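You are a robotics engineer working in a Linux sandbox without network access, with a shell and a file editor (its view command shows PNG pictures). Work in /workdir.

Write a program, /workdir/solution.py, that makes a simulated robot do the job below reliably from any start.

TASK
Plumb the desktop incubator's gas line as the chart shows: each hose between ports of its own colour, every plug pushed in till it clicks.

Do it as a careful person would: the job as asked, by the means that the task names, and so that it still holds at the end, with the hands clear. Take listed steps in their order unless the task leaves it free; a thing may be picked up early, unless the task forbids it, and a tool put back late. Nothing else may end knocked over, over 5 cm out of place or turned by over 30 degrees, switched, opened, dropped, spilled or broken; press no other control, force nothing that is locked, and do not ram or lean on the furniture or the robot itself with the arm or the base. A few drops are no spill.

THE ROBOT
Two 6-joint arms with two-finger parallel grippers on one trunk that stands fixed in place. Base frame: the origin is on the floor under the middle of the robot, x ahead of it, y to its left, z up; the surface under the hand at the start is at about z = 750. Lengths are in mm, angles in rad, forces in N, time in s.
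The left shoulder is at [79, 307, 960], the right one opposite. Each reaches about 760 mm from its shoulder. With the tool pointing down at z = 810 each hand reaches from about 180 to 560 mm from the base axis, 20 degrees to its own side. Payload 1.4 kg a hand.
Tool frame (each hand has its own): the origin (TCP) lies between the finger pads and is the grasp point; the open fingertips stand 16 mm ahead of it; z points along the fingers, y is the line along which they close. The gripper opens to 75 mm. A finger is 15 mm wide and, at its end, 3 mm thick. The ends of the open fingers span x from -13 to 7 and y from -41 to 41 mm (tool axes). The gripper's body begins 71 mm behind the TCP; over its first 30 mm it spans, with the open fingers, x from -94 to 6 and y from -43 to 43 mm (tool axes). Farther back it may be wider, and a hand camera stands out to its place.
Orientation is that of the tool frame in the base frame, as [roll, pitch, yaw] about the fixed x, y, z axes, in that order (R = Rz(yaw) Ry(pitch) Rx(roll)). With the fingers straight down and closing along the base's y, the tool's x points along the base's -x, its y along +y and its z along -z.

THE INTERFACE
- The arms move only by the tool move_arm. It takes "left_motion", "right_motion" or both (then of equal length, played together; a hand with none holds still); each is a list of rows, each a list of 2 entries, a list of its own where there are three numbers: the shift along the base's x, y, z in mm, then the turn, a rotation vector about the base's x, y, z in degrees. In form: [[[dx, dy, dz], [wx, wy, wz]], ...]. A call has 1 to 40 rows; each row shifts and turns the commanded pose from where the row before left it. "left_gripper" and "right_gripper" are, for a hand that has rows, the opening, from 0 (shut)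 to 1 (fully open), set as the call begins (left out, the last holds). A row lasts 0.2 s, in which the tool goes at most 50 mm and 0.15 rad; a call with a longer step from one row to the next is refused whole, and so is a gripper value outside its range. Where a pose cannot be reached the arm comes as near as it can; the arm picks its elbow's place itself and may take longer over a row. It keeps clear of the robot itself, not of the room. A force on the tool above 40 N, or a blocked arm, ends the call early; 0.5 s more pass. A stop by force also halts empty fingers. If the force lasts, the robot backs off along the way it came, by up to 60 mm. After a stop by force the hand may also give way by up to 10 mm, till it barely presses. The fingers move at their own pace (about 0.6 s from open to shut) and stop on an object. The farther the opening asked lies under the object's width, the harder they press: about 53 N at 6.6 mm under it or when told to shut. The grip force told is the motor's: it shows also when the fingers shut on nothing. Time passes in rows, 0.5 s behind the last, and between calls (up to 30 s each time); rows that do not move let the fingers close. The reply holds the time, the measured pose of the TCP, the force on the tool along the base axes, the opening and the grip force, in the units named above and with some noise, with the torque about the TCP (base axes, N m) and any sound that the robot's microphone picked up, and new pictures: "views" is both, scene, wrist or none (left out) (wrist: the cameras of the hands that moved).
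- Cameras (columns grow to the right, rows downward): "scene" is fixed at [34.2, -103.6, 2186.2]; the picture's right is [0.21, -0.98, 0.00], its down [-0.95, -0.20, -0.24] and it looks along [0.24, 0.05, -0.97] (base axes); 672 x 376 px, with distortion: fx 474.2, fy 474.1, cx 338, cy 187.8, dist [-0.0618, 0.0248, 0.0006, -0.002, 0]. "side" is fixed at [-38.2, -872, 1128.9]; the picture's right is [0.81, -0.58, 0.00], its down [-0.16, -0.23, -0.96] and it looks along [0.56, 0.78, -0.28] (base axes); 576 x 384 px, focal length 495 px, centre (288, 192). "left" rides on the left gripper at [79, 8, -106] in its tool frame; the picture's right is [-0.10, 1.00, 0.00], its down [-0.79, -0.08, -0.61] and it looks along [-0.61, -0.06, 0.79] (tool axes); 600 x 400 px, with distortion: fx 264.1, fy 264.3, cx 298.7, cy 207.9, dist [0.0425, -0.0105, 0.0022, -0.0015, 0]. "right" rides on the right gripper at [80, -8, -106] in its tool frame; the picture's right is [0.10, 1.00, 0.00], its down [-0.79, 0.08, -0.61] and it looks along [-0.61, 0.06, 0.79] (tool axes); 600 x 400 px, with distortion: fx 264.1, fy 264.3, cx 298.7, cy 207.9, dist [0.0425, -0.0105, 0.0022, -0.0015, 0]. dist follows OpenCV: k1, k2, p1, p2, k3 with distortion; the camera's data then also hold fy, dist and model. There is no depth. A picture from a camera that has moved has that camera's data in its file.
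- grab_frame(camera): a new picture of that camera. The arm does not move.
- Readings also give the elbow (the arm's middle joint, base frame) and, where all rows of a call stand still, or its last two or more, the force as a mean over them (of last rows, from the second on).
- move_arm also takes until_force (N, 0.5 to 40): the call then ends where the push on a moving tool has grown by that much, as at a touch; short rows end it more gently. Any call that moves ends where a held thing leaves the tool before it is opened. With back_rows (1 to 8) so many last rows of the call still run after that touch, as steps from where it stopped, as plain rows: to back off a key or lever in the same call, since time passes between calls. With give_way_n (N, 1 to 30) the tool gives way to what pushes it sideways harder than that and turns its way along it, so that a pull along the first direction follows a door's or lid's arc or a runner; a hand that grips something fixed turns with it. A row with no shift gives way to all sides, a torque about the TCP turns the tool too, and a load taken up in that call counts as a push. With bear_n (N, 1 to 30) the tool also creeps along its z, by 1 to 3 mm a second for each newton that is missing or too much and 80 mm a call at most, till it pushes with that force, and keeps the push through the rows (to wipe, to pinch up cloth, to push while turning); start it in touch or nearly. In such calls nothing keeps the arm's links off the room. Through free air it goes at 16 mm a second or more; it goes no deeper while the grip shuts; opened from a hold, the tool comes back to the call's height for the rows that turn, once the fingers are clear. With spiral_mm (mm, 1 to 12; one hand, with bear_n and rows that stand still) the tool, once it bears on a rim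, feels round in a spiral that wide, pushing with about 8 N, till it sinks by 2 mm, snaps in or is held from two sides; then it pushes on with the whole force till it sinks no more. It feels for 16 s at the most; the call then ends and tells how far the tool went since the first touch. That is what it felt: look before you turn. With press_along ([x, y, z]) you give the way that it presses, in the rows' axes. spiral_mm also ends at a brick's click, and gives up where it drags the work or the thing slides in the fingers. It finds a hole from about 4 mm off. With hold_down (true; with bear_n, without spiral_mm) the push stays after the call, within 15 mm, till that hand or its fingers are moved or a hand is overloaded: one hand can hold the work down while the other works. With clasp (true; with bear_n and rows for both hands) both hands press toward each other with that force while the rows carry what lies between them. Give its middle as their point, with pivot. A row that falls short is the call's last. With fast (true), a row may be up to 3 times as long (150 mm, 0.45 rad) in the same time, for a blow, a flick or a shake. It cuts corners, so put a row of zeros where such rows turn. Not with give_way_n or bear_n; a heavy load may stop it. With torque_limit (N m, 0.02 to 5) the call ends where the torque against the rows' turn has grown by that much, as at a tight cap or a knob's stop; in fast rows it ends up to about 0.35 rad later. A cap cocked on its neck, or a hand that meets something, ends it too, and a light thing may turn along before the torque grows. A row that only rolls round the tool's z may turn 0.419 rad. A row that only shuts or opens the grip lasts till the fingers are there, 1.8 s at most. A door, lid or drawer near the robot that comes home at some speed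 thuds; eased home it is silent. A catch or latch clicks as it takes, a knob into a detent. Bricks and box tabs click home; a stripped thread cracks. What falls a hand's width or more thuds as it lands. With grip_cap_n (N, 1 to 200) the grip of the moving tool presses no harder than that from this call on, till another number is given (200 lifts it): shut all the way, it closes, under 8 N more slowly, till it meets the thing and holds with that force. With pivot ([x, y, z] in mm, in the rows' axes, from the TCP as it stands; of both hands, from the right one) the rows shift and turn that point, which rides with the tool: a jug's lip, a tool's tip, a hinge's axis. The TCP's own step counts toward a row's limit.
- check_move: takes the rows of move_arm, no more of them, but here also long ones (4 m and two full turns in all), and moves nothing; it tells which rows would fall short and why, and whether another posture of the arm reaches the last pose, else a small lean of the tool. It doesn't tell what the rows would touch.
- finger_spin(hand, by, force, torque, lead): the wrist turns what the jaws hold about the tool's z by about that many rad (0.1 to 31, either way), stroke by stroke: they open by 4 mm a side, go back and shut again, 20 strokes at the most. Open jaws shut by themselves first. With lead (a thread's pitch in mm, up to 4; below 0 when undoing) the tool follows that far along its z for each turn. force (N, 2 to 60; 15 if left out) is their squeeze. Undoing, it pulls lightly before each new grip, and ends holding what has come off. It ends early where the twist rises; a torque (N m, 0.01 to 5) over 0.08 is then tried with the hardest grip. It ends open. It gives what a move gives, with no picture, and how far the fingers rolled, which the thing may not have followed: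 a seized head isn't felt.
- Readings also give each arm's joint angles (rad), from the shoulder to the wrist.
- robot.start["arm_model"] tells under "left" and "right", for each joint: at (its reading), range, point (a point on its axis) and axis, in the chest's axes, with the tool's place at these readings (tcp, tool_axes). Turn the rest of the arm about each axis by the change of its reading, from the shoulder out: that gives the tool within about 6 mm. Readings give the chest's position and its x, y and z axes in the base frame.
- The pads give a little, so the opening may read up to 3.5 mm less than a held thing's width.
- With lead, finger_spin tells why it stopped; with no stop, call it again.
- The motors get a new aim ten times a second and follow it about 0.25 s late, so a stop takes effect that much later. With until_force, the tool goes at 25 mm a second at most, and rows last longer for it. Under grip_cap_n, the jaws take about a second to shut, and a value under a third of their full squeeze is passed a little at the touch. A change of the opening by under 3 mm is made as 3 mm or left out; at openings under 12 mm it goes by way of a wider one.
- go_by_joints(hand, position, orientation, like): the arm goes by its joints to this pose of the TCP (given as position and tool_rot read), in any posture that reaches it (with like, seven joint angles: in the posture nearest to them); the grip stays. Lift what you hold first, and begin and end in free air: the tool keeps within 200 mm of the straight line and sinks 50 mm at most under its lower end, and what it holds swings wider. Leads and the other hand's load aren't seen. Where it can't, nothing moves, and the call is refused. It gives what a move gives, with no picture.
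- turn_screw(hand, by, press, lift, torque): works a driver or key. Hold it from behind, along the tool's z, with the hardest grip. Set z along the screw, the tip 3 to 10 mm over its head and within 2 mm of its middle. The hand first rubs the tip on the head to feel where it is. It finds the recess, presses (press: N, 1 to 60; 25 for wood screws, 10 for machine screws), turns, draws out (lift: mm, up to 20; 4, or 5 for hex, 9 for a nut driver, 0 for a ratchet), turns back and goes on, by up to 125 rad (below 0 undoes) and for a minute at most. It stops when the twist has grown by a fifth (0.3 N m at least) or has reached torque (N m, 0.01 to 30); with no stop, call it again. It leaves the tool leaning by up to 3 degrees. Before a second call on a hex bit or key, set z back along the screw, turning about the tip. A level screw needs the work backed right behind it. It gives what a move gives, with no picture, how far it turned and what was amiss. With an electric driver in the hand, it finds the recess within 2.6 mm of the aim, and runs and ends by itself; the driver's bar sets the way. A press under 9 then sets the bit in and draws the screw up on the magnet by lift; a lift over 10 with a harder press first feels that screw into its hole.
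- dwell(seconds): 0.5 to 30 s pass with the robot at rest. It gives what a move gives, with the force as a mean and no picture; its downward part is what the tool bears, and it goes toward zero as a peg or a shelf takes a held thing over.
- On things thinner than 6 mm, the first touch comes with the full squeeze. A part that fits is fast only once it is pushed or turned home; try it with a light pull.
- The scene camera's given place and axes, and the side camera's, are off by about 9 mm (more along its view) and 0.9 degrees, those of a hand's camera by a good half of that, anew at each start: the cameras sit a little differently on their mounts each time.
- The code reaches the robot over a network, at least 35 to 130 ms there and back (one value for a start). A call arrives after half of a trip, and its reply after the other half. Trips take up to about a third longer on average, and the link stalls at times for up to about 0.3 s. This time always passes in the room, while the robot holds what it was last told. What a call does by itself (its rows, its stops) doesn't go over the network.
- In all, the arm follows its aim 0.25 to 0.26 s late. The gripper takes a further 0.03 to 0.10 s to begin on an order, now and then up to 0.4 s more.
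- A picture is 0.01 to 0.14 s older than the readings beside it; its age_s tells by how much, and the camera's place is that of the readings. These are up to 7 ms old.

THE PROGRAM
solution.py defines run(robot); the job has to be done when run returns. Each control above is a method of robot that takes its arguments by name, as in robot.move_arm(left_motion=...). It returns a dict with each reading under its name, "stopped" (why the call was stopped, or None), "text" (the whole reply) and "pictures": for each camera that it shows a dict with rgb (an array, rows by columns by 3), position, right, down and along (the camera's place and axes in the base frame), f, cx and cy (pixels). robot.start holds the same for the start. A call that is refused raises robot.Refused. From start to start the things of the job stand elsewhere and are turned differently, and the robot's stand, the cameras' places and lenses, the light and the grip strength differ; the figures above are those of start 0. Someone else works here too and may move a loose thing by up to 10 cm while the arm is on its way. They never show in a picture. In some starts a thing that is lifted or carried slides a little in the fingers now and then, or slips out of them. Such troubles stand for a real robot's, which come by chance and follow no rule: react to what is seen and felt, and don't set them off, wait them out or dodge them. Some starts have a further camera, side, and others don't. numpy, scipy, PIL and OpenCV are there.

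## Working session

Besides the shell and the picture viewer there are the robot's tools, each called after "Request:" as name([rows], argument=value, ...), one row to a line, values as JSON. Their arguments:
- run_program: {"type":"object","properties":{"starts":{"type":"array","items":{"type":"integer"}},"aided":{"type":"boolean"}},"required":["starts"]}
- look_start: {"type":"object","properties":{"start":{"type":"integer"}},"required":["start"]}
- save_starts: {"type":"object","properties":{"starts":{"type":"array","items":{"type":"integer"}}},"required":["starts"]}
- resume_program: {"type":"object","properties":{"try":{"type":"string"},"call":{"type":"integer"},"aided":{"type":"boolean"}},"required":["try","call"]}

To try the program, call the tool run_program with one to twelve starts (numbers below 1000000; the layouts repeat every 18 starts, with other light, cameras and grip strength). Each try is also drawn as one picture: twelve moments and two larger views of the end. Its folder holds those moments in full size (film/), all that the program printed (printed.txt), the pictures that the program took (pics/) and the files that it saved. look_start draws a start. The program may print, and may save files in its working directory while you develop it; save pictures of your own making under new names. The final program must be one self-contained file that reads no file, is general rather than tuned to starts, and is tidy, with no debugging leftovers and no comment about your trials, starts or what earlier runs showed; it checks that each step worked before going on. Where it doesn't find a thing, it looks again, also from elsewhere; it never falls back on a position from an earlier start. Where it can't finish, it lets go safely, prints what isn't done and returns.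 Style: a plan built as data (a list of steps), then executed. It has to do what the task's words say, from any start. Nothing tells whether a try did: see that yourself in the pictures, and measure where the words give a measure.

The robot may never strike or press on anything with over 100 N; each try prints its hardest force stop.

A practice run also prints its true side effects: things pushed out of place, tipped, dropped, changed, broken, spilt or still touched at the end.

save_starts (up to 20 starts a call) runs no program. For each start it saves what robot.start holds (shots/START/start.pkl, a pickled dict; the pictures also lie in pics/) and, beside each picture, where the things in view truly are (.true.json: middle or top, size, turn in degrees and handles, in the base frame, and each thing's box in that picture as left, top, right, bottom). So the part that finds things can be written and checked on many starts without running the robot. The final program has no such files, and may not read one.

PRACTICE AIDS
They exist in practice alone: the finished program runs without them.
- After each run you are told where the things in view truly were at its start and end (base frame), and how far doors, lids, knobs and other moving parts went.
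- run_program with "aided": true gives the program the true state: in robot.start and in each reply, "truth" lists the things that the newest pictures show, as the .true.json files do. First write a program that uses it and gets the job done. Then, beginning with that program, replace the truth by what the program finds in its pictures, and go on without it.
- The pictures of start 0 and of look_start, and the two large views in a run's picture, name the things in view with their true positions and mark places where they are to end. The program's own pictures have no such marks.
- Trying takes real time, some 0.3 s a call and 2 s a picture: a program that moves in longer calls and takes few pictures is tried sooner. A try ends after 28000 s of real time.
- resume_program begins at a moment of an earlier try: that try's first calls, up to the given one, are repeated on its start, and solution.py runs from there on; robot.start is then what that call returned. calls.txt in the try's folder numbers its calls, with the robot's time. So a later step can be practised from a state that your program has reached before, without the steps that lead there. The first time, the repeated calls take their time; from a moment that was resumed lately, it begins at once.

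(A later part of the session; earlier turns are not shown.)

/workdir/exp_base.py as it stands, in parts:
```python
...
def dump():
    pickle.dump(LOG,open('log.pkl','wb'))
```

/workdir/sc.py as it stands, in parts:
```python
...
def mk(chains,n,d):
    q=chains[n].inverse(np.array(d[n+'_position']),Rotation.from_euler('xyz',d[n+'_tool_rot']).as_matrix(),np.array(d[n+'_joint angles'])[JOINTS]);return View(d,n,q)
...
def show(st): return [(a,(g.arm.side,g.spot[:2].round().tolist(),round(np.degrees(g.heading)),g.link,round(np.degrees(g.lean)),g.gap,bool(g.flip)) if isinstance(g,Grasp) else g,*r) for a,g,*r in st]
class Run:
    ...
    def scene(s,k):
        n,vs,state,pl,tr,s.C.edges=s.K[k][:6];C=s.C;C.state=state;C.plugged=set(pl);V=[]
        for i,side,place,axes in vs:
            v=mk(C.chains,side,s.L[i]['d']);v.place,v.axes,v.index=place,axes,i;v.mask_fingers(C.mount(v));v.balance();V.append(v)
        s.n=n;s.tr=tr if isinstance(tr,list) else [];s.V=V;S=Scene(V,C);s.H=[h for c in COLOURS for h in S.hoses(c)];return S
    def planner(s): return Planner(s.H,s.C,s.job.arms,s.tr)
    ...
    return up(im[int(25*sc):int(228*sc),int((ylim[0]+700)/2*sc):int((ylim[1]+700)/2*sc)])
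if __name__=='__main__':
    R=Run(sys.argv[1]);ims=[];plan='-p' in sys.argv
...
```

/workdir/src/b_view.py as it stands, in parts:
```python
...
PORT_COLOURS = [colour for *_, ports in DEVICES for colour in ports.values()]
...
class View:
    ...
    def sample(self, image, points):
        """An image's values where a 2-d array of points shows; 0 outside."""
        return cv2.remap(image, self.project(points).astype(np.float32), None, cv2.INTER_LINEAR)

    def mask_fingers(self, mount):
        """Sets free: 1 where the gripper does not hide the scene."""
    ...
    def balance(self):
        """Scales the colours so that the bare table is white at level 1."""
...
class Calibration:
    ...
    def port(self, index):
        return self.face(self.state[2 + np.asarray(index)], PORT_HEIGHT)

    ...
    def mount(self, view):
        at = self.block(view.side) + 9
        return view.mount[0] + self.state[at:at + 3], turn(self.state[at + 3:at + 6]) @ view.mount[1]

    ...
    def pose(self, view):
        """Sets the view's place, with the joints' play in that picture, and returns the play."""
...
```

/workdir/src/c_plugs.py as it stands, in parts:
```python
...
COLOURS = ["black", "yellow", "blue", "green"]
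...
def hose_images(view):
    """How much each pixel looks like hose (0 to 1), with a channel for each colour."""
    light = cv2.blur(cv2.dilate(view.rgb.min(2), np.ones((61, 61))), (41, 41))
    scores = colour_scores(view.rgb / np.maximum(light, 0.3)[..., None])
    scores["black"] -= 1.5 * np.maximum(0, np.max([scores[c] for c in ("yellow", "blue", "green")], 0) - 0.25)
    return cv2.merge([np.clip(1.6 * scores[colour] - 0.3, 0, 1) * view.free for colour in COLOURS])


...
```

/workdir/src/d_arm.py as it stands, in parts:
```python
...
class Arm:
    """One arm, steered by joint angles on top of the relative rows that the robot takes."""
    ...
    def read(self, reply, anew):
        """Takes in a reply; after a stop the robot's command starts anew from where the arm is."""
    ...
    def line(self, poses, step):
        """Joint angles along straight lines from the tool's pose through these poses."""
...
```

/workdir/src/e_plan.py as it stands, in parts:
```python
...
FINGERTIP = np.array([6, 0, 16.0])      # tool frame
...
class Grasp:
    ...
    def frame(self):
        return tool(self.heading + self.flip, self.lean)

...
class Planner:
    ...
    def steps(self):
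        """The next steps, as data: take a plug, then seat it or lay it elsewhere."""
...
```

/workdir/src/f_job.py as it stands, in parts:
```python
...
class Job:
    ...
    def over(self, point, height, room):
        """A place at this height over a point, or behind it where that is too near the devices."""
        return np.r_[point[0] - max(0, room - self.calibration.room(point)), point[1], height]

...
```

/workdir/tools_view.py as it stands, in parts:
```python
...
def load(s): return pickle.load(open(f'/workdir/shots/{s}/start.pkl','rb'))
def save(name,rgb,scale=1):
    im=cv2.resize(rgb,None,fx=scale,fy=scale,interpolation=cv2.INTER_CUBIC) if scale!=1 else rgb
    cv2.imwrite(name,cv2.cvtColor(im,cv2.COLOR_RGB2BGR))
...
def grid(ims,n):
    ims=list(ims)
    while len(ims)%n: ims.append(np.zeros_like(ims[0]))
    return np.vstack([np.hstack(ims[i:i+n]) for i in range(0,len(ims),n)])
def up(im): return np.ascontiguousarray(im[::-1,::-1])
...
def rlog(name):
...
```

Request:
run_program(starts=[2,4,6,7,8,9,12,15], aided=true)

```text
start 2: the program ran to its end; ended at 1495 s after 496 calls; force stops 0; side effects: none; picture: runs/023_start2/film.png
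truly, at the start (base frame, mm): black gas hose middle [368.0, 460.0, 753.0]; black hose plug middle [481.0, 485.0, 758.0], turned -92.0 degrees; black hose plug middle [478.0, 426.0, 758.0], turned -92.0 degrees; black gas hose middle [343.0, 217.0, 753.0]; black hose plug middle [458.0, 229.0, 758.0], turned -100.0 degrees; black hose plug middle [448.0, 169.0, 758.0], turned -100.0 degrees; yellow gas hose middle [290.0, 302.0, 753.0]; yellow hose plug middle [405.0, 332.0, 758.0], turned -90.0 degrees; yellow hose plug middle [405.0, 272.0, 758.0], turned -90.0 degrees; blue gas hose middle [346.0, 43.0, 753.0]; blue hose plug middle [461.0, 74.0, 758.0], turned -90.0 degrees; blue hose plug middle [461.0, 14.0, 758.0], turned -90.0 degrees; green gas hose middle [359.0, -103.0, 753.0]; green hose plug middle [455.0, -39.0, 758.0], turned -71.0 degrees; green hose plug middle [474.0, -95.0, 758.0], turned -71.0 degrees; blue gas hose middle [395.0, -425.0, 753.0]
truly, at the end (base frame, mm): black gas hose middle [426.0, 417.0, 771.0]; black hose plug middle [536.0, 455.0, 790.0], turned -90.0 degrees; black hose plug middle [536.0, 378.0, 790.0], turned -89.0 degrees; black gas hose middle [425.0, 291.0, 770.0]; black hose plug middle [535.0, 322.0, 789.0], turned -90.0 degrees; black hose plug middle [535.0, 260.0, 789.0], turned -90.0 degrees; yellow gas hose middle [427.0, 130.0, 771.0]; yellow hose plug middle [535.0, 213.0, 789.0], turned -90.0 degrees; yellow hose plug middle [535.0, 50.0, 790.0], turned -91.0 degrees; blue gas hose middle [430.0, 72.0, 770.0]; blue hose plug middle [535.0, 167.0, 789.0], turned -88.0 degrees; blue hose plug middle [536.0, -23.0, 790.0], turned -90.0 degrees; green gas hose middle [443.0, -4.0, 773.0]; green hose plug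 middle [535.0, 119.0, 789.0], turned -88.0 degrees; green hose plug middle [535.0, -128.0, 790.0], turned -92.0 degrees; blue gas hose middle [436.0, -171.0, 771.0]
open: []
real 2052 cpu 384 MB 218

start 4: the program ran to its end; ended at 1024 s after 346 calls; force stops 0; side effects: none; picture: runs/023_start4/film.png
truly, at the start (base frame, mm): black gas hose middle [323.0, 422.0, 753.0]; black hose plug middle [415.0, 493.0, 758.0], turned -68.0 degrees; black hose plug middle [438.0, 437.0, 758.0], turned -68.0 degrees; black gas hose middle [262.0, 275.0, 753.0]; black hose plug middle [372.0, 240.0, 758.0], turned -122.0 degrees; black hose plug middle [340.0, 190.0, 758.0], turned -122.0 degrees; yellow gas hose middle [347.0, 307.0, 753.0]; yellow hose plug middle [460.0, 291.0, 758.0], turned -105.0 degrees; yellow hose plug middle [445.0, 233.0, 758.0], turned -105.0 degrees; blue gas hose middle [377.0, 78.0, 753.0]; blue hose plug middle [492.0, 110.0, 758.0], turned -89.0 degrees; blue hose plug middle [493.0, 50.0, 758.0], turned -89.0 degrees; green gas hose middle [383.0, -28.0, 753.0]; green hose plug middle [491.0, 14.0, 758.0], turned -84.0 degrees; green hose plug middle [498.0, -46.0, 758.0], turned -84.0 degrees; blue gas hose middle [413.0, -354.0, 753.0]
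truly, at the end (base frame, mm): black gas hose middle [426.0, 466.0, 772.0]; black hose plug middle [536.0, 505.0, 790.0], turned -89.0 degrees; black hose plug middle [536.0, 428.0, 790.0], turned -90.0 degrees; black gas hose middle [426.0, 342.0, 770.0]; black hose plug middle [536.0, 372.0, 790.0], turned -90.0 degrees; black hose plug middle [535.0, 310.0, 789.0], turned -89.0 degrees; yellow gas hose middle [427.0, 188.0, 773.0]; yellow hose plug middle [535.0, 263.0, 791.0], turned -89.0 degrees; yellow hose plug middle [535.0, 100.0, 790.0], turned -91.0 degrees; blue gas hose middle [430.0, 123.0, 770.0]; blue hose plug middle [535.0, 217.0, 790.0], turned -89.0 degrees; blue hose plug middle [536.0, 27.0, 790.0], turned -91.0 degrees; green gas hose middle [443.0, 45.0, 774.0]; green hose plug middle [535.0, 169.0, 789.0], turned -88.0 degrees; green hose plug middle [536.0, -79.0, 790.0], turned -91.0 degrees; blue gas hose middle [435.0, -122.0, 775.0]
open: []
real 1504 cpu 246 MB 216

start 6: the program ran to its end; ended at 1401 s after 454 calls; force stops 2, the hardest at 52 N; side effects: none; picture: runs/023_start6/film.png
truly, at the start (base frame, mm): black gas hose middle [276.0, 446.0, 753.0]; black hose plug middle [388.0, 477.0, 758.0], turned -90.0 degrees; black hose plug middle [388.0, 417.0, 758.0], turned -90.0 degrees; black gas hose middle [345.0, 151.0, 753.0]; black hose plug middle [444.0, 211.0, 758.0], turned -74.0 degrees; black hose plug middle [461.0, 154.0, 758.0], turned -74.0 degrees; yellow gas hose middle [371.0, 341.0, 753.0]; yellow hose plug middle [489.0, 341.0, 758.0], turned -104.0 degrees; yellow hose plug middle [474.0, 283.0, 758.0], turned -104.0 degrees; blue gas hose middle [380.0, 47.0, 753.0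]; blue hose plug middle [487.0, 99.0, 758.0], turned -79.0 degrees; blue hose plug middle [498.0, 40.0, 758.0], turned -79.0 degrees; green gas hose middle [374.0, -96.0, 753.0]; green hose plug middle [479.0, -48.0, 758.0], turned -80.0 degrees; green hose plug middle [490.0, -107.0, 758.0], turned -80.0 degrees; blue gas hose middle [362.0, -399.0, 753.0]
truly, at the end (base frame, mm): black gas hose middle [425.0, 417.0, 771.0]; black hose plug middle [535.0, 455.0, 789.0], turned -90.0 degrees; black hose plug middle [536.0, 378.0, 790.0], turned -90.0 degrees; black gas hose middle [426.0, 275.0, 772.0]; black hose plug middle [535.0, 321.0, 790.0], turned -87.0 degrees; black hose plug middle [535.0, 259.0, 790.0], turned -87.0 degrees; yellow gas hose middle [430.0, 147.0, 774.0]; yellow hose plug middle [535.0, 213.0, 789.0], turned -89.0 degrees; yellow hose plug middle [534.0, 51.0, 790.0], turned -91.0 degrees; blue gas hose middle [430.0, 73.0, 770.0]; blue hose plug middle [535.0, 167.0, 790.0], turned -89.0 degrees; blue hose plug middle [535.0, -23.0, 789.0], turned -91.0 degrees; green gas hose middle [443.0, -4.0, 774.0]; green hose plug middle [536.0, 119.0, 790.0], turned -88.0 degrees; green hose plug middle [535.0, -128.0, 790.0], turned -92.0 degrees; blue gas hose middle [435.0, -172.0, 774.0]
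open: []
real 1915 cpu 356 MB 218

start 7: the program ran to its end; ended at 1840 s after 623 calls; force stops 5, the hardest at 48 N; side effects: none; picture: runs/023_start7/film.png
truly, at the start (base frame, mm): black gas hose middle [364.0, 514.0, 753.0]; black hose plug middle [480.0, 517.0, 758.0], turned -104.0 degrees; black hose plug middle [465.0, 459.0, 758.0], turned -104.0 degrees; black gas hose middle [355.0, 227.0, 753.0]; black hose plug middle [466.0, 261.0, 758.0], turned -88.0 degrees; black hose plug middle [468.0, 201.0, 758.0], turned -88.0 degrees; yellow gas hose middle [315.0, 383.0, 753.0]; yellow hose plug middle [432.0, 363.0, 758.0], turned -115.0 degrees; yellow hose plug middle [407.0, 308.0, 758.0], turned -115.0 degrees; blue gas hose middle [299.0, 29.0, 753.0]; blue hose plug middle [374.0, 123.0, 758.0], turned -55.0 degrees; blue hose plug middle [406.0, 77.0, 758.0], turned -50.0 degrees; green gas hose middle [368.0, 23.0, 755.0]; green hose plug middle [482.0, 3.0, 758.0], turned -117.0 degrees; green hose plug middle [457.0, -53.0, 758.0], turned -116.0 degrees; blue gas hose middle [412.0, -414.0, 753.0]
truly, at the end (base frame, mm): black gas hose middle [426.0, 467.0, 771.0]; black hose plug middle [536.0, 505.0, 790.0], turned -90.0 degrees; black hose plug middle [536.0, 428.0, 790.0], turned -90.0 degrees; black gas hose middle [426.0, 350.0, 771.0]; black hose plug middle [536.0, 372.0, 790.0], turned -90.0 degrees; black hose plug middle [535.0, 310.0, 789.0], turned -90.0 degrees; yellow gas hose middle [315.0, 382.0, 753.0]; yellow hose plug middle [432.0, 363.0, 758.0], turned -115.0 degrees; yellow hose plug middle [406.0, 306.0, 758.0], turned -111.0 degrees; blue gas hose middle [376.0, 53.0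, 755.0]; blue hose plug middle [387.0, 161.0, 758.0], turned -22.0 degrees; blue hose plug middle [364.0, 165.0, 759.0], turned 19.0 degrees; green gas hose middle [445.0, 45.0, 770.0]; green hose plug middle [536.0, 170.0, 790.0], turned -89.0 degrees; green hose plug middle [535.0, -79.0, 789.0], turned -92.0 degrees; blue gas hose middle [436.0, -121.0, 771.0]
open: ['splitter TEST', 'splitter A', 'gas check IN', 'humidifier A IN', 'incubator B']
real 2447 cpu 469 MB 217

start 8: the program ran to its end; ended at 1816 s after 567 calls; force stops 0; side effects: none; picture: runs/023_start8/film.png
truly, at the start (base frame, mm): black gas hose middle [376.0, 378.0, 753.0]; black hose plug middle [490.0, 399.0, 758.0], turned -95.0 degrees; black hose plug middle [485.0, 339.0, 758.0], turned -95.0 degrees; black gas hose middle [287.0, -9.0, 754.0]; black hose plug middle [376.0, 67.0, 758.0], turned -65.0 degrees; black hose plug middle [402.0, 5.0, 759.0], turned -68.0 degrees; yellow gas hose middle [303.0, 115.0, 753.0]; yellow hose plug middle [395.0, 190.0, 758.0], turned -65.0 degrees; yellow hose plug middle [420.0, 136.0, 758.0], turned -65.0 degrees; blue gas hose middle [309.0, -42.0, 755.0]; blue hose plug middle [428.0, -33.0, 758.0], turned -101.0 degrees; blue hose plug middle [415.0, -91.0, 758.0], turned -100.0 degrees; green gas hose middle [297.0, -219.0, 753.0]; green hose plug middle [401.0, -168.0, 758.0], turned -79.0 degrees; green hose plug middle [412.0, -227.0, 758.0], turned -79.0 degrees; blue gas hose middle [398.0, -362.0, 753.0]
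truly, at the end (base frame, mm): black gas hose middle [426.0, 316.0, 770.0]; black hose plug middle [536.0, 355.0, 790.0], turned -90.0 degrees; black hose plug middle [535.0, 278.0, 789.0], turned -89.0 degrees; black gas hose middle [426.0, 192.0, 770.0]; black hose plug middle [535.0, 222.0, 789.0], turned -90.0 degrees; black hose plug middle [536.0, 160.0, 789.0], turned -89.0 degrees; yellow gas hose middle [427.0, 31.0, 774.0]; yellow hose plug middle [535.0, 113.0, 790.0], turned -88.0 degrees; yellow hose plug middle [535.0, -49.0, 790.0], turned -93.0 degrees; blue gas hose middle [436.0, -34.0, 772.0]; blue hose plug middle [535.0, 66.0, 790.0], turned -88.0 degrees; blue hose plug middle [535.0, -123.0, 789.0], turned -91.0 degrees; green gas hose middle [447.0, -91.0, 776.0]; green hose plug middle [536.0, 20.0, 790.0], turned -91.0 degrees; green hose plug middle [535.0, -228.0, 790.0], turned -93.0 degrees; blue gas hose middle [435.0, -274.0, 778.0]
open: []
real 2575 cpu 542 MB 218

start 9: the program ran to its end; ended at 1286 s after 430 calls; force stops 0; side effects: none; picture: runs/023_start9/film.png
truly, at the start (base frame, mm): black gas hose middle [283.0, 444.0, 753.0]; black hose plug middle [396.0, 468.0, 758.0], turned -93.0 degrees; black hose plug middle [393.0, 408.0, 758.0], turned -93.0 degrees; black gas hose middle [292.0, 121.0, 753.0]; black hose plug middle [399.0, 165.0, 758.0], turned -83.0 degrees; black hose plug middle [407.0, 108.0, 758.0], turned -84.0 degrees; yellow gas hose middle [344.0, 274.0, 753.0]; yellow hose plug middle [447.0, 334.0, 758.0], turned -74.0 degrees; yellow hose plug middle [463.0, 277.0, 758.0], turned -74.0 degrees; blue gas hose middle [380.0, 104.0, 755.0]; blue hose plug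 middle [500.0, 114.0, 758.0], turned -99.0 degrees; blue hose plug middle [486.0, 56.0, 758.0], turned -98.0 degrees; green gas hose middle [369.0, -41.0, 753.0]; green hose plug middle [485.0, -34.0, 758.0], turned -102.0 degrees; green hose plug middle [473.0, -92.0, 758.0], turned -102.0 degrees; blue gas hose middle [377.0, -405.0, 753.0]
truly, at the end (base frame, mm): black gas hose middle [426.0, 418.0, 770.0]; black hose plug middle [536.0, 455.0, 790.0], turned -90.0 degrees; black hose plug middle [536.0, 378.0, 789.0], turned -90.0 degrees; black gas hose middle [426.0, 293.0, 771.0]; black hose plug middle [536.0, 322.0, 790.0], turned -90.0 degrees; black hose plug middle [536.0, 260.0, 789.0], turned -89.0 degrees; yellow gas hose middle [427.0, 132.0, 771.0]; yellow hose plug middle [536.0, 213.0, 790.0], turned -89.0 degrees; yellow hose plug middle [536.0, 50.0, 790.0], turned -90.0 degrees; blue gas hose middle [430.0, 72.0, 770.0]; blue hose plug middle [536.0, 167.0, 790.0], turned -89.0 degrees; blue hose plug middle [536.0, -23.0, 790.0], turned -91.0 degrees; green gas hose middle [443.0, -5.0, 775.0]; green hose plug middle [535.0, 119.0, 789.0], turned -88.0 degrees; green hose plug middle [535.0, -128.0, 790.0], turned -92.0 degrees; blue gas hose middle [435.0, -173.0, 775.0]
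open: []
real 1773 cpu 301 MB 217

start 12: the program ran to its end; ended at 1347 s after 454 calls; force stops 1, the hardest at 40 N; side effects: none; picture: runs/023_start12/film.png
truly, at the start (base frame, mm): black gas hose middle [292.0, 354.0, 753.0]; black hose plug middle [376.0, 434.0, 758.0], turned -62.0 degrees; black hose plug middle [404.0, 381.0, 758.0], turned -62.0 degrees; black gas hose middle [306.0, 168.0, 753.0]; black hose plug middle [422.0, 178.0, 758.0], turned -100.0 degrees; black hose plug middle [411.0, 119.0, 758.0], turned -100.0 degrees; yellow gas hose middle [346.0, 247.0, 753.0]; yellow hose plug middle [455.0, 294.0, 758.0], turned -81.0 degrees; yellow hose plug middle [465.0, 235.0, 758.0], turned -81.0 degrees; blue gas hose middle [345.0, -21.0, 755.0]; blue hose plug middle [421.0, 70.0, 758.0], turned -54.0 degrees; blue hose plug middle [456.0, 24.0, 759.0], turned -56.0 degrees; green gas hose middle [387.0, -38.0, 754.0]; green hose plug middle [503.0, -42.0, 758.0], turned -107.0 degrees; green hose plug middle [485.0, -99.0, 758.0], turned -106.0 degrees; blue gas hose middle [341.0, -297.0, 755.0]
truly, at the end (base frame, mm): black gas hose middle [426.0, 414.0, 771.0]; black hose plug middle [535.0, 455.0, 789.0], turned -90.0 degrees; black hose plug middle [536.0, 378.0, 790.0], turned -90.0 degrees; black gas hose middle [426.0, 290.0, 771.0]; black hose plug middle [536.0, 322.0, 789.0], turned -90.0 degrees; black hose plug middle [535.0, 260.0, 791.0], turned -90.0 degrees; yellow gas hose middle [427.0, 130.0, 773.0]; yellow hose plug middle [536.0, 213.0, 790.0], turned -90.0 degrees; yellow hose plug middle [535.0, 50.0, 790.0], turned -90.0 degrees; blue gas hose middle [431.0, 78.0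, 776.0]; blue hose plug middle [535.0, -22.0, 789.0], turned 88.0 degrees; blue hose plug middle [535.0, 167.0, 789.0], turned 92.0 degrees; green gas hose middle [444.0, -5.0, 772.0]; green hose plug middle [535.0, 119.0, 790.0], turned -87.0 degrees; green hose plug middle [536.0, -129.0, 790.0], turned -91.0 degrees; blue gas hose middle [436.0, -171.0, 776.0]
open: []
real 1945 cpu 331 MB 216

start 15: the program ran to its end; ended at 1054 s after 363 calls; force stops 1, the hardest at 40 N; side effects: none; picture: runs/023_start15/film.png
truly, at the start (base frame, mm): black gas hose middle [296.0, 273.0, 756.0]; black hose plug middle [372.0, 359.0, 758.0], turned -56.0 degrees; black hose plug middle [398.0, 321.0, 758.0], turned -49.0 degrees; black gas hose middle [378.0, 88.0, 753.0]; black hose plug middle [493.0, 79.0, 758.0], turned -109.0 degrees; black hose plug middle [474.0, 23.0, 758.0], turned -109.0 degrees; yellow gas hose middle [285.0, 227.0, 754.0]; yellow hose plug middle [397.0, 185.0, 759.0], turned -123.0 degrees; yellow hose plug middle [379.0, 172.0, 758.0], turned -104.0 degrees; blue gas hose middle [297.0, -67.0, 753.0]; blue hose plug middle [401.0, -10.0, 758.0], turned -76.0 degrees; blue hose plug middle [416.0, -68.0, 758.0], turned -76.0 degrees; green gas hose middle [307.0, -223.0, 754.0]; green hose plug middle [427.0, -236.0, 758.0], turned -109.0 degrees; green hose plug middle [387.0, -305.0, 759.0], turned -117.0 degrees; blue gas hose middle [379.0, -486.0, 753.0]
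truly, at the end (base frame, mm): black gas hose middle [457.0, 258.0, 776.0]; black hose plug middle [536.0, 355.0, 790.0], turned -89.0 degrees; black hose plug middle [535.0, 277.0, 789.0], turned -88.0 degrees; black gas hose middle [425.0, 190.0, 772.0]; black hose plug middle [535.0, 222.0, 789.0], turned -90.0 degrees; black hose plug middle [536.0, 160.0, 790.0], turned -90.0 degrees; yellow gas hose middle [456.0, 83.0, 775.0]; yellow hose plug middle [536.0, 113.0, 790.0], turned -91.0 degrees; yellow hose plug middle [535.0, -49.0, 790.0], turned -94.0 degrees; blue gas hose middle [431.0, -28.0, 768.0]; blue hose plug middle [536.0, 67.0, 790.0], turned -89.0 degrees; blue hose plug middle [535.0, -122.0, 789.0], turned -91.0 degrees; green gas hose middle [446.0, -103.0, 778.0]; green hose plug middle [535.0, -228.0, 790.0], turned 88.0 degrees; green hose plug middle [536.0, 20.0, 790.0], turned 91.0 degrees; blue gas hose middle [434.0, -270.0, 776.0]
open: []
real 1587 cpu 238 MB 218
```

```bash
cd /workdir && for r in 7 8; do python3 nn.py 023_start$r -s | cut -c1-170; done; grep -h -E "LOST|STUCK|HEARD|SHORT|FAILED" runs/023_start{2,4,6,9,12,15}/notes.txt | cut -c1-90
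```

```text
 survey 14 [545 0 506 ] [310 604 640]
[22] black L [469 518 ] -15 pre0.78 >gas OUT P26*
[41] black L [496 432] -13 pre0.78 >fIN P26 P31*
[63] green R [501 -190 ] 3 >hB OUT P26 P31*
[84] green R [505 -246 ] -19 >iB P26 P31 P36 P26 P31 P36 P26*
[121] green L [473 4] -24 >sB P26* LOST iB
[139] green R [454 -40] -56 >hB IN?1.47 P26 P31*
[157] green R [516 -304] -8 link 3 gap 20 g2 LAY [461 -292 ] -34 STOP stopped in row 7 (R hand): the force on the tool passed its X(held back) STOP stopped in row 6 (R ha
[176] green R [502 -299] -19 link 3 gap 20 g2 LAY [486 -275] -17 STOP stopped in row 8 (R hand): the force on the tool passed its X(held back) STOP stopped in row 7 (R ha
[195] green R [505 -304] -24 link 5 gap 20 g3 LAY [461 -291] -34 X(held back)
[212] green R [519 -307] -22 link 5 lean 0 gap 20 g0 LAY [461 -294] -17 STOP stopped in row 9 (R hand): the force on the tool passed its X(held back) HEARD pop
[231] green R [505 -290] -57 pre0.44 X(the plug is no longer where it was)
[244] green R [504 -288] -57 gap 26 pre0.35 X(the plug is no longer where it was)
[257] green R [508 -289] -68 pre0 X(the plug is no longer where it was)
[270] green R [505 -289] -57 gap 26 pre0.41 X(the plug is no longer where it was)
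[283] green R [504 -289] -57 link 3 gap 20 g1 LAY [461 -303] -17
[300] green R [457 -284] -59 pre0.42 X(the plug is no longer where it was)
[313] green R [457 -283] -59 gap 26 pre0 X(the plug is no longer where it was)
[326] green R [456 -283] -60 pre0.41 X(the plug is no longer where it was)
[339] green R [457 -283] -59 gap 26 pre0 X(the plug is no longer where it was)
[352] green R [457 -284] -59 lean 16 pre0.81 LAY [461 -289] -34
[369] green R [468 -284] -66 lean 0 pre0.89 X("in way")
[383] green R [467 -284] -67 link 3 gap 20 g1 LAY [486 -275] 0
[400] green R [481 -261] -49 pre0.46 >iB L34?0.96 X(something lies over the held plug)
[417] green R [475 -262] -52 gap 26 pre0.45 X(the plug is no longer where it was)
[430] green R [475 -262] -52 pre0.46 >iB L35?1.04 X(something lies over the held plug)
[447] blue R [497 -345] 22 >hA OUT P26 P31*
[468] green R [458 -247] -41 pre0 >iB L42?1.15 P26 P31 P36 L47 X(the plug has turned in the fingers)
[493] green R [457 -244] -42 gap 26 pre0.83 >iB L25?0.73 X(something lies over the held plug)
[511] blue R [424 -215] -67 link 3 gap 20 g3 LAY [485 -209] -34
[528] blue R [489 -212] -42 >iA P26*
[547] green R [451 -247] -41 pre0.84 >iB L24?0.73 X(something lies over the held plug)
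[565] green R [446 -246] -49 gap 26 pre0.84 >iB L28?0.76 X(something lies over the held plug)
[583] black L [456 261] 2 >fOUT L29 P26 P31*
[604] black L [462 212] -43 >sIN P26 P31 P36 P26*
 survey 14 [541 -0 354 ] [306 452 700]
[23] black L [475 339] -6 pre0.65 >fIN P26 P31*
[43] black L [482 395] 28 pre0.86 >gas OUT P26*
[62] blue R [401 -92 ] -12 >hA IN +50 P26*
[80] green R [460 -238] 27 >iB L27 P26*
[100] green R [483 -523] -58 pre0.83 >hB OUT L40?1.22 P26 P31*
[119] green R [396 -230] 11 >hB IN P26*
[138] blue R [437 -1] 28 link 9 lean 0 gap 20 g3 LAY [479 10] -17 X(held back)
[156] green R [434 -117] 44 link 3 gap 20 g3 LAY [479 -36] 34
[173] blue R [412 14] 64 X("in way")
[187] green R [482 -38] 47 >sB P26*
[208] blue R [412 13] 66 link 3 gap 20 g3 LAY [477 -58] 17
[225] blue L [483 -57 ] 24 XUnreachable()
[236] blue L [483 -57] 24 gap 26 XUnreachable()
[248] blue L [483 -57] 24 XUnreachable()
[260] blue L [483 -57] 24 gap 26 XUnreachable()
[272] blue L [483 -57] 24 XUnreachable()
[284] blue L [483 -57 ] 24 gap 26 XUnreachable()
[296] blue R [483 -57] 24 link 8 lean 0 gap 20 g3 LAY [478 -60] 34
[312] blue R [481 -87] 34 link 7 gap 20 g3 LAY [478 -62] 34
[329] blue R [481 -91] 34 link 7 lean 0 gap 20 g3 LAY [477 -66 ] 17
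[346] blue R [479 -70] 23 link 7 gap 20 g3 LAY [477 -72] 0
[363] blue L [488 -95] 1 link 3 gap 20 g3 LAY [479 84 ] 34
[379] blue L [498 -51] 4 >sA P26*
[398] blue R [493 -399] -30 >hA OUT P26*
[415] blue R [467 -348] -21 >iA L37 P26*
[433] yellow L [407 132] 24 >gas check IN P26*
[451] yellow L [384 172] 63 >sTEST P26*
[470] black R [412 80] 77 link 3 lean 0 gap 20 XUnreachable()
[481] black R [414 77] 77 link 3 lean 0 gap 20 XUnreachable()
[493] black R [414 84] 78 link 3 gap 20 g3 LAY [423 53] 34
[510] black L [354 100] 47 pre0.88 >fOUT -50 P26*
[527] black L [441 62] -49 link 4 gap 20 g2 LAY [454 159] -34
[544] black L [458 140 ] -36 pre0.61 >sIN P26 P31*
[131] FAILED Unreachable()
[143] FAILED Unreachable()
[155] FAILED Unreachable()
[167] FAILED Unreachable()
[125] FAILED Unreachable()
[137] FAILED Unreachable()
[149] FAILED Unreachable()
[161] FAILED Unreachable()
[404] FAILED Failed('the hose holds the hand back')
[350] FAILED Failed("something is in the fingers' way")
[366] FAILED Failed("something is in the fingers' way")
[381] FAILED Failed("something is in the fingers' way")
[222] FAILED Failed('the hose holds the hand back')
```

```bash
cd /workdir && sed -n '/^\[84\]/,/^\[139\]/p' runs/023_start7/notes.txt | cut -c1-130; cat > tt.py <<'E'
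# truth of plugs at calls
from tools_view import *
L=rlog(sys.argv[1]);col=sys.argv[2];last=None
for i in range(int(sys.argv[3]),int(sys.argv[4])):
    T=[(tuple(map(int,t['centre'])),int(t['yaw']),t.get('tilt')) for t in L[i]['d'].get('truth',[]) if t['name']==col+' hose plug']
    T=[t for t in T if not(788<=t[0][2]<=791 and t[2]>86) or '-a' in sys.argv]
    if T and T!=last: print(i,T);last=T
E
python3 tt.py 023_start7 green 84 260
```

```text
[84]    hoses {'black': [5, 5], 'yellow': [5], 'blue': [10, 5], 'green': [14, 9]} 0.56
[84]    order 13:0.0 2:0.5 6:0.5 5-50:0.1 9:0.3 7-50:1.1
[84]    costs [('seat', 0.0)]
[84] TAKE green right [ 505.2 -246. ] -19   lean 32 gap 31.0 t 222.2
[86]   pre [-0.3  0.8  0. ] -2 0.96
[87]   down [-4.3 -0.6 -0.1]
[88]   down [-0.6 -0.6  0.1]
[89]   gap 15.0
[89] SEAT incubator B 
[90]   stand 2 14.8 [-0.   0.5  0.3] lean 31 2.06
[91]   land [1.8 1.4 1.5]
[92]   land [-0.4 -1.  -1.3]
[93]   land [-0.3 -0.4 -0.6]
[94]   push 26 None False [-0.7 -0.9 -0.9]
[95]   push 31 None True [ 0.1 -0.6  0.2]
[96]   push 36 None True [1.6 1.  3.6]
[97]   stand 2 14.8 [-0.   0.   0.7] lean 30 1.69
[98]   land [-0.9 -1.7 -4.4]
[99]   land [0.5 1.2 1.1]
[100]   land [-1.  -1.1 -2.3]
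[101]   push 26 None False [-1.4 -1.7 -3.1]
[102]   push 31 None True [ 0.1 -1.6 -2. ]
[103]   push 36 None True [ 1.4 -1.5 -0.7]
[104]   stand 2 14.8 [ 0.   0.  -0.2] lean 30 2.04
[105]   land [0.8 0.5 3.5]
[106]   land [1.2 0.5 3.3]
[107]   land [1.3 0.3 3.1]
[108]   push 26 snap False [8.3 0.5 1. ]
[121]    hoses {'black': [5, 8], 'yellow': [6], 'blue': [11, 7], 'green': [10, 12]} 0.5
[121]    order 6:0.5 9:0.0 2:0.5 5-50:0.1 7-50:1.1
[121]    costs [('seat', 0.0)]
[121] TAKE green left [473.6   4.1] -24   lean 32 gap 31.0 t 320.5
[122]   pre [-0.2  1.3  0. ] -3 0.97
[123]   down [-2.6 -1.9 -0.2]
[124]   down [-1.1 -0.5 -0.5]
[125]   gap 14.8
[125] SEAT splitter B 
[126]   stand 6 14.8 [-0.   0.  -0.1] lean 31 2.19
[127]   land [1.6 0.7 1.1]
[128]   push 26 snap False [ 8.9 -0.   1.6]
[139] LOST incubator B
84 [((482, 3, 758), -117, 90), ((457, -53, 758), -116, 90)]
125 [((482, 2, 758), -118, 90), ((457, -53, 758), -116, 90)]
126 [((459, -47, 758), -136, 90)]
127 [((460, -44, 758), -143, 90)]
128 [((461, -44, 758), -145, 90)]
142 [((459, -45, 758), -145, 90)]
```

```bash
cd /workdir && python3 - <<'E'
from tools_view import *
L=rlog('023_start7');K=pickle.load(open('runs/023_start7/keep.pkl','rb'))
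print([(k[0],[v[0] for v in k[1] if v[1]=='right']) for k in K[4:7]]);print([t['name'] for t in L[136]['d']['truth']])
ims=[up(L[i]['d']['pictures'][s]['rgb']) for i,s,*_ in K[5][1] if s=='right']
save('tmp/a.png',grid(ims,2))
E
```

```text
[(122, [112, 114, 115, 116]), (140, [136, 137, 138, 139]), (158, [150, 151, 152, 153])]
['black gas hose', 'black hose plug', 'black hose plug', 'black gas hose', 'black hose plug', 'black hose plug', 'yellow gas hose', 'yellow hose plug', 'yellow hose plug', 'blue gas hose', 'blue hose plug', 'blue hose plug', 'green gas hose', 'green hose plug', 'green hose plug', 'blue gas hose']
```

View /workdir/tmp/a.png

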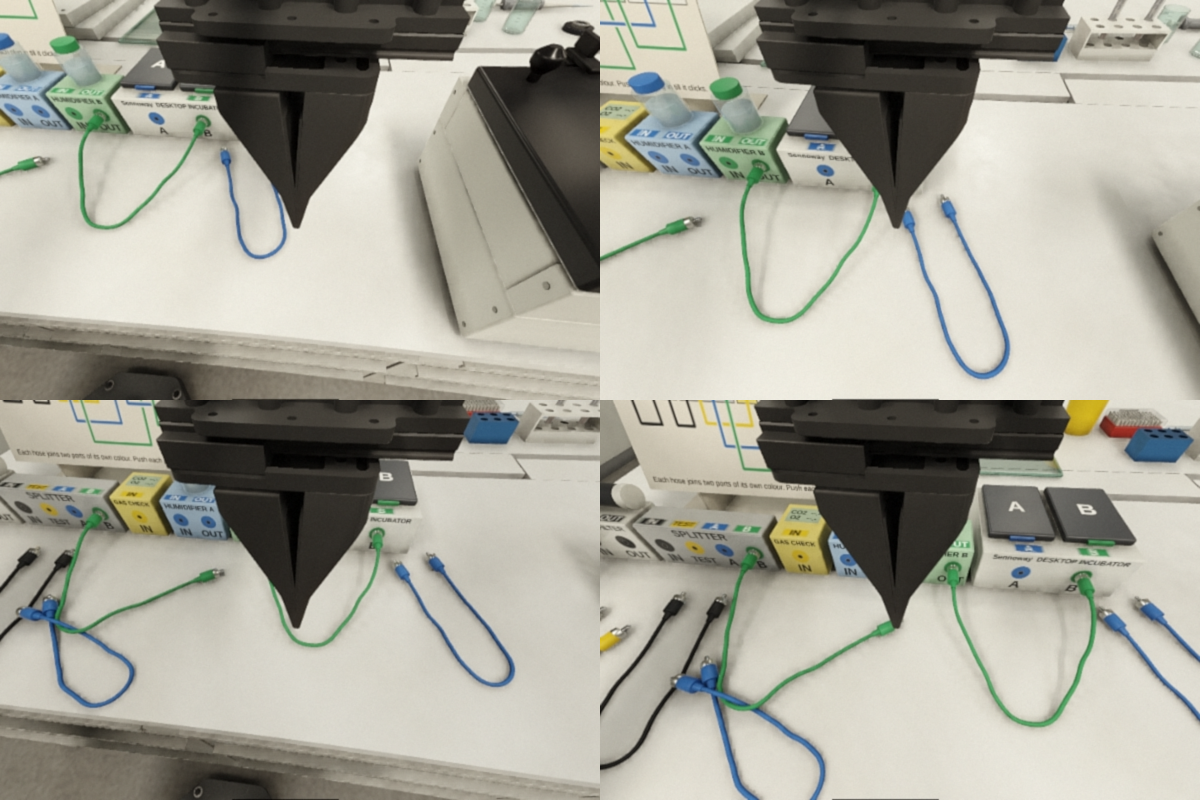

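```bash
cd /workdir && grep -E "pre |stand " runs/023_start7/notes.txt | awk '{print $1,$2,$NF}' | tr '\n' ';' ; python3 - <<'E'
from tools_view import *
L=rlog('023_start7')
I=[int(l.split()[0][1:-1]) for l in open('runs/023_start7/notes.txt') if ' pre ' in l or ' stand ' in l]
I=[i for i in I if i>230]
I=[I[k] for k in (0,4,8,9,10,11,17,18,20,21,24,25)]
ims=[up(L[i]['d']['pictures']['right']['rgb'])[70:330,150:450].copy() for i in I]
for im,i in zip(ims,I): cv2.putText(im,str(i),(4,250),0,.7,(255,0,0),2)
save('tmp/a.png',grid(ims,4))
E
cat > u.py <<'E'
exec(open('sc.py').read().split("if __name__")[0])
R=Run('023_start8')
for k,e in enumerate(R.K):
    if e[0] in (226,471):
        R.scene(k);g=R.planner().steps()[0][1];arm=g.arm;arm.read(R.L[e[0]-1]['d'],False);print(show([('t',g)]),arm.pose()[0],arm.q)
        near=g.spot-g.frame@(FINGERTIP+62*Z);old=Arm.joints
        def j(s,p,f,n=None): print(p,np.degrees(n).round());return old(s,p,f,n)
        Arm.joints=j
        try: arm.line([(R.job.over(near,900,80),g.frame),(near,g.frame)],35)
        except Unreachable: print('unreach')
        Arm.joints=old
E
python3 u.py | grep -B3 -E "unreach|^\[\('t"
```

```text
[23] pre 0.78;[27] stand 2.0;[43] pre 0.78;[47] stand 2.15;[64] pre 0.98;[68] stand 1.92;[86] pre 0.96;[90] stand 2.06;[97] stand 1.69;[104] stand 2.04;[122] pre 0.97;[126] stand 2.19;[140] pre 0.97;[143] stand 1.47;[233] pre 0.44;[246] pre 0.35;[259] pre 0.3;[272] pre 0.41;[302] pre 0.42;[315] pre 0.4;[328] pre 0.41;[341] pre 0.4;[354] pre 0.81;[371] pre 0.89;[402] pre 0.46;[405] stand 0.96;[419] pre 0.45;[432] pre 0.46;[435] stand 1.04;[449] pre 0.97;[453] stand 2.0;[470] pre 0.8;[474] stand 1.15;[479] stand 1.86;[495] pre 0.83;[499] stand 0.73;[530] pre 0.98;[534] stand 2.02;[549] pre 0.84;[553] stand 0.73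;[567] pre 0.84;[571] stand 0.76;[584] pre 0.96;[588] stand 2.3;[606] pre 0.92;[610] stand 2.0;[617] stand 2.11;[('t', ('left', [482.0, -58.0], 24, 0, 32, 31.0, False))] [269.4  71.9 964.7] [0.7 0.3 1.6 1.3 1.6 0.8]
--
[397.9 -31.4 918.5] [ 46.  37.  67.  67. 107.  62.]
[423.6 -52.  909.2] [ 47.  44.  57.  69. 111.  67.]
[449.3 -72.7 900. ] [ 48.  53.  43.  72. 116.  71.]
unreach
[('t', ('right', [403.0, 30.0], 79, 3, 0, 20.0, False))] [348.9 -70.6 963.4] [0.6 0.5 1.2 1.3 1.6 0.6]
--
[386.8   3.1 919.5] [43. 54. 39. 84. 90. -4.]
[391.1  11.3 914.6] [44. 58. 32. 86. 90. -9.]
[395.3  19.5 909.8] [ 45.  63.  22.  86.  90. -14.]
unreach
```

View /workdir/tmp/a.png

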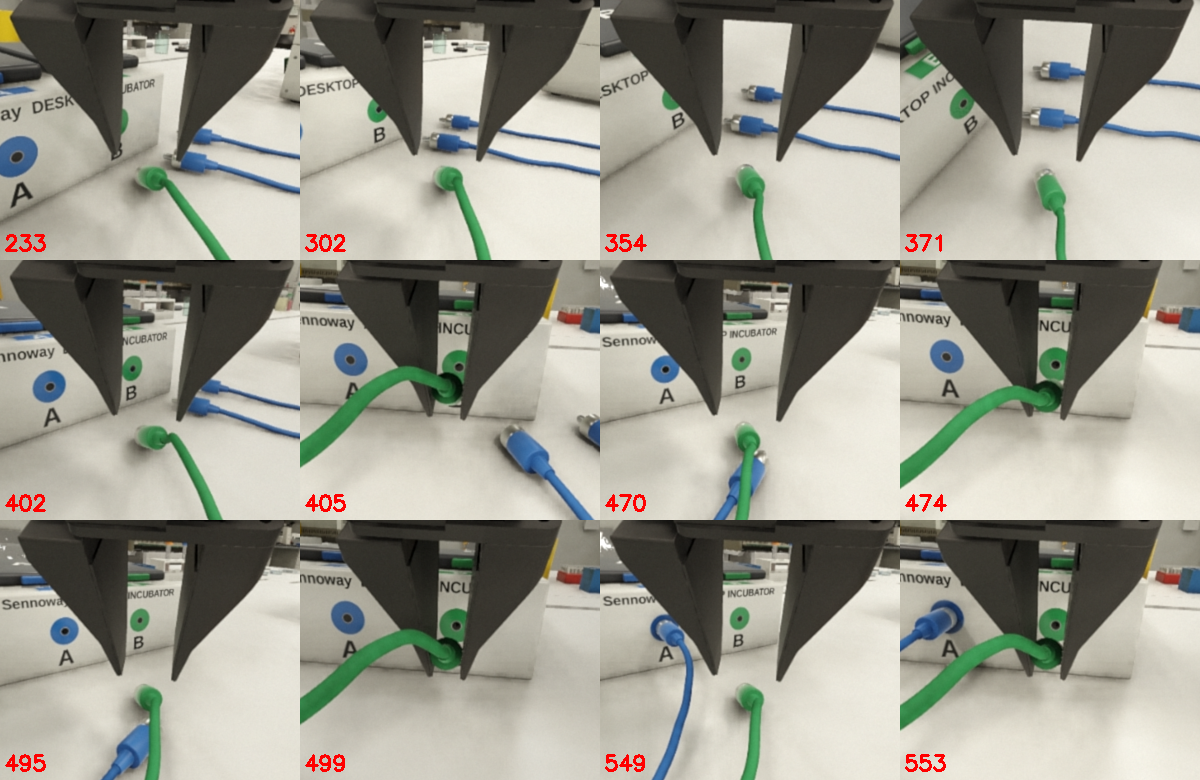

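```bash
cd /workdir && cat > sp.py <<'E'
exec(open('sc.py').read().split("if __name__")[0])
def views_of(R,k):
    n,vs,state,pl,tr,R.C.edges=R.K[k][:6];C=R.C;C.state=state;C.plugged=set(pl);V=[]
    for i,side,place,axes in vs:
        v=mk(C.chains,side,R.L[i]['d']);v.place,v.axes,v.index=place,axes,i;v.mask_fingers(C.mount(v));v.balance();V.append(v)
    return V
def stubs(C,VI,port):
    back, aside, up = np.mgrid[26:50:3, -6:7:2, -6:7:2].reshape(3, 8, -1)
    points = C.port(port) + np.stack([-back, aside, up], -1)
    return [v.sample(im,points)[...,COLOURS.index(PORT_COLOURS[port])].max(1).mean() for v,im in VI
            if v.sample(v.free,points).min()>0.99 and np.linalg.norm(v.place-points[0,0])<520]
if __name__=='__main__':
  out=[]
  for r in sys.argv[1:]:
    R=Run(r)
    for k in range(len(R.K)):
        V=views_of(R,k);VI=[(v,hose_images(v)) for v in V]
        for p in range(14): out.append((r,k,p,p in R.C.plugged,stubs(R.C,VI,p)))
  pickle.dump(out,open('tmp/sp.pkl','wb'))
E
python3 sp.py 023_start{2,4,6,7,8,9,12,15} && python3 - <<'E'
import pickle,numpy as np
O=pickle.load(open('/workdir/tmp/sp.pkl','rb'))
print(np.bincount([len(o[4]) for o in O]))
f=lambda o:(o[0][9:],o[1],o[2],np.round(o[4],1).tolist().__repr__()[:0]+' '.join('%.1f'%v for v in o[4]))
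S=sorted([o for o in O if o[3] and o[4]],key=lambda o:np.median(o[4]));print(len(S),[f(o) for o in S[:6]])
S=sorted([o for o in O if o[3] and o[4]],key=lambda o:np.min(o[4]));print([f(o) for o in S[:10]])
S=sorted([o for o in O if not o[3] and o[4]],key=lambda o:-np.median(o[4]));print(len(S),np.percentile([np.median(o[4]) for o in S],[50,75,90,95]),[f(o) for o in S[:14]])
E
```

```text
[   0   43  714 1538  519]
1458 [('2', 1, 13, '1.0 1.0'), ('2', 2, 11, '1.0 1.0'), ('2', 2, 13, '1.0 1.0'), ('2', 3, 2, '1.0 1.0 1.0'), ('2', 3, 11, '1.0 1.0'), ('2', 3, 13, '1.0 1.0')]
[('7', 16, 11, '1.0 1.0 1.0 1.0'), ('7', 18, 11, '1.0 1.0 1.0 1.0'), ('7', 27, 11, '1.0 1.0 1.0 1.0'), ('7', 28, 11, '1.0 1.0 1.0 1.0'), ('7', 10, 11, '1.0 1.0 1.0 1.0'), ('8', 24, 6, '1.0 1.0 1.0 1.0'), ('8', 21, 6, '1.0 1.0 1.0 1.0'), ('2', 1, 13, '1.0 1.0'), ('2', 2, 11, '1.0 1.0'), ('2', 2, 13, '1.0 1.0')]
1356 [0.13900655 0.33476841 0.51504937 0.55952001] [('7', 5, 13, '1.0 1.0 1.0'), ('7', 6, 13, '1.0 1.0 1.0'), ('7', 7, 13, '1.0 1.0 1.0'), ('7', 8, 13, '1.0 1.0 1.0'), ('7', 9, 13, '1.0 1.0 1.0'), ('8', 30, 3, '0.5 0.8 0.9 0.9'), ('8', 29, 3, '0.5 0.9 0.8 0.9'), ('8', 27, 3, '0.9 0.8 0.8 0.5'), ('8', 32, 3, '0.9 0.8 0.9 0.5'), ('8', 28, 3, '0.5 0.9 0.8 0.9'), ('8', 31, 3, '0.9 0.8 0.8 0.5'), ('12', 0, 7, '0.9 0.5'), ('8', 20, 2, '0.7 0.6 0.7'), ('8', 21, 2, '0.7 0.5 0.7')]
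```

```bash
cd /workdir && python3 - <<'E'
import re,glob
for f in sorted(glob.glob('runs/023_*/notes.txt')):
    o=[]
    for l in open(f):
        if ' hoses ' in l:
            d=eval(l[l.index('{'):l.index('}')+1]);c=sum(d.values(),[]);o.append(f"{max(c)}{'!'*(7-len(c))}")
    print(f[9:17],' '.join(o))
E
for r in 2 6 12; do python3 nn.py 023_start$r -s | grep -E "LAY|X" | cut -c1-150; echo; done
```

```text
start12/ 24 26 24 22 19 21 21 13 33 28 28 31 28 28 28 16 15 16 15 24 22 20 25
start15/ 48 13 48 23 16 13 56! 14 49 147 141 29 413 25 23 132 148 147
start2/n 33 21 21 18 14 16 19 14 22 13 23 24 22 25 18 14 13 17 15 14 14 17 15 19 17 16 15
start4/n 34 40 28 35 34 21 28 35 21 17 20 27 22 39 23 25 19
start6/n 11 18 11 10 11 10 11 12 12 11 10 13 13 11 23 23 23 14 17 19 16 17 15 15 12
start7/n 21 16 17 14 12 40 41 37! 44 43 11! 42 41 41 41 18! 41 41 42 42 19! 23! 42 41 21! 41 40 42 41 40 41 40 20! 41
start8/n 16 13 15 14 32 20 29 20 23! 52 31 33 32 30 32 31 30 33 25 24 23 15! 25 18 15 16 27 37 34 33 24 24 25 25
start9/n 15 14 14 21 18 34 35 35 32 34 35 46 41 31 32 18 18 18 15 17 19 12 12
[131] blue R [465 15] -42 XUnreachable()
[142] blue R [465 15] -42 gap 26 XUnreachable()
[154] blue R [465 15] -42 XUnreachable()
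[166] blue R [465 16 ] -42 gap 26 XUnreachable()
[178] blue L [465 15] -42 lean 16 LAY [467 27] -34
[194] blue L [468 23] -41 link 3 gap 20 g3 LAY [492 -1] 0
[211] blue R [476 -18] -45 link 3 gap 20 g3 LAY [492 13] -17
[324] blue R [496 -383] 9 link 3 gap 20 g3 LAY [435 -134] 34
[359] blue R [440 -225] -50 lean 0 LAY [434 -278 ] -34
[395] yellow L [405 270 ] -1 link 4 lean 0 gap 20 g3 LAY [491 30 ] -17
[441] yellow L [349 286] 82 link 3 flip lean 0 gap 20 g3 LAY [402 164] 34
[459] yellow L [352 206] 84 lean 16 LAY [438 203] 34

[125] blue R [505 31] -26 XUnreachable()
[136] blue R [504 30] -27 gap 26 XUnreachable()
[148] blue R [504 31] -26 XUnreachable()
[160] blue R [504 31] -27 gap 26 XUnreachable()
[172] blue L [505 31] -26 link 3 gap 20 g3 LAY [498 2] -17
[246] yellow L [487 270] -16 link 3 gap 20 g3 LAY [499 31] 17
[324] blue R [452 -347] 18 link 3 gap 20 g3 LAY [438 -153] 17
[359] blue R [442 -217] -48 link 3 gap 20 g3 LAY [490 -275] -34
[399] yellow L [531 235] 11 link 9 gap 20 g3 LAY [417 308] -34 STOP stopped in row 18 (L hand): the force on the tool passed its X(held back) STOP sto
[418] yellow L [485 275] 64 link 5 gap 20 g2 LAY [413 166] 34

[217] blue L [439 -131] -86 link 9 gap 20 g3 LAY [493 49] -34 X(held back)
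[234] blue R [483 -84] -57 lean 16 LAY [492 11] 0
[250] blue L [511 4] 12 link 5 gap 20 g3 LAY [498 169] 34
[266] blue L [494 152 ] 45 link 3 gap 20 g3 LAY [473 163] 34
[304] blue R [456 -334] -11 link 8 gap 20 g3 LAY [482 -252] 17
[320] yellow L [473 224] 7 link 3 gap 20 g3 LAY [492 20] -34
[378] blue R [475 -344] -33 link 9 lean 0 gap 20 g3 LAY [398 -81] 34
[416] blue R [509 -269] -22 link 3 gap 20 g3 LAY [431 -146] 34
```

```bash
cd /workdir && python3 sc.py 023_start15 6 9 12 17 && cp tmp/a.png tmp/b.png && python3 sc.py 023_start8 8 21 && cp tmp/a.png tmp/c.png && python3 sc.py 023_start7 5 7 && python3 -c "
import cv2,numpy as np
cv2.imwrite('tmp/a.png',np.vstack([cv2.imread(f'tmp/{n}.png') for n in 'bca']))"; python3 nn.py 023_start15 -s | cut -c1-150
```

```text
 survey 14 [542 -0 352] [306 452 700]
[23] black L [361 356 ] 33 pre0.89 >gas OUT P26*
[42] black L [464 248 ] -21 pre0.66 >fIN P26 P31*
[63] black L [481 79] -21 pre0.66 STOP stopped in row 2 (L hand): the force on the tool passed its li >fOUT P26 P31 P36*
[85] black L [453 40] -49 pre0.74 >sIN P26 P31*
[108] blue L [388 -13] 14 >sA P26*
[126] blue R [422 -76] -53 >hA IN P26 P31*
[144] yellow L [399 180] -72 >sTEST -50 P26*
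[162] yellow L [354 48] -81 >gas check IN P26 P31 P36 P26*
[192] green R [372 -308] -25 link 7 lean 0 gap 20 g3 LAY [424 -16] 17
[208] green R [482 -362] -28 >iB P26 P31*
[229] green R [502 -321] 21 >hB OUT P26*
[248] green R [414 -176 ] -19 >hB IN -100 P26 P31*
[269] green R [431 -111] 48 link 3 gap 20 g2 LAY [424 -42] -17
[286] green R [408 -21] 49 >sB P26*
[307] blue R [470 -448] 4 link 4 gap 20 g3 LAY [422 -254] 17
[324] blue R [425 -258] 17 >hA OUT P26*
[343] blue R [374 -441] -66 >iA P26*
```

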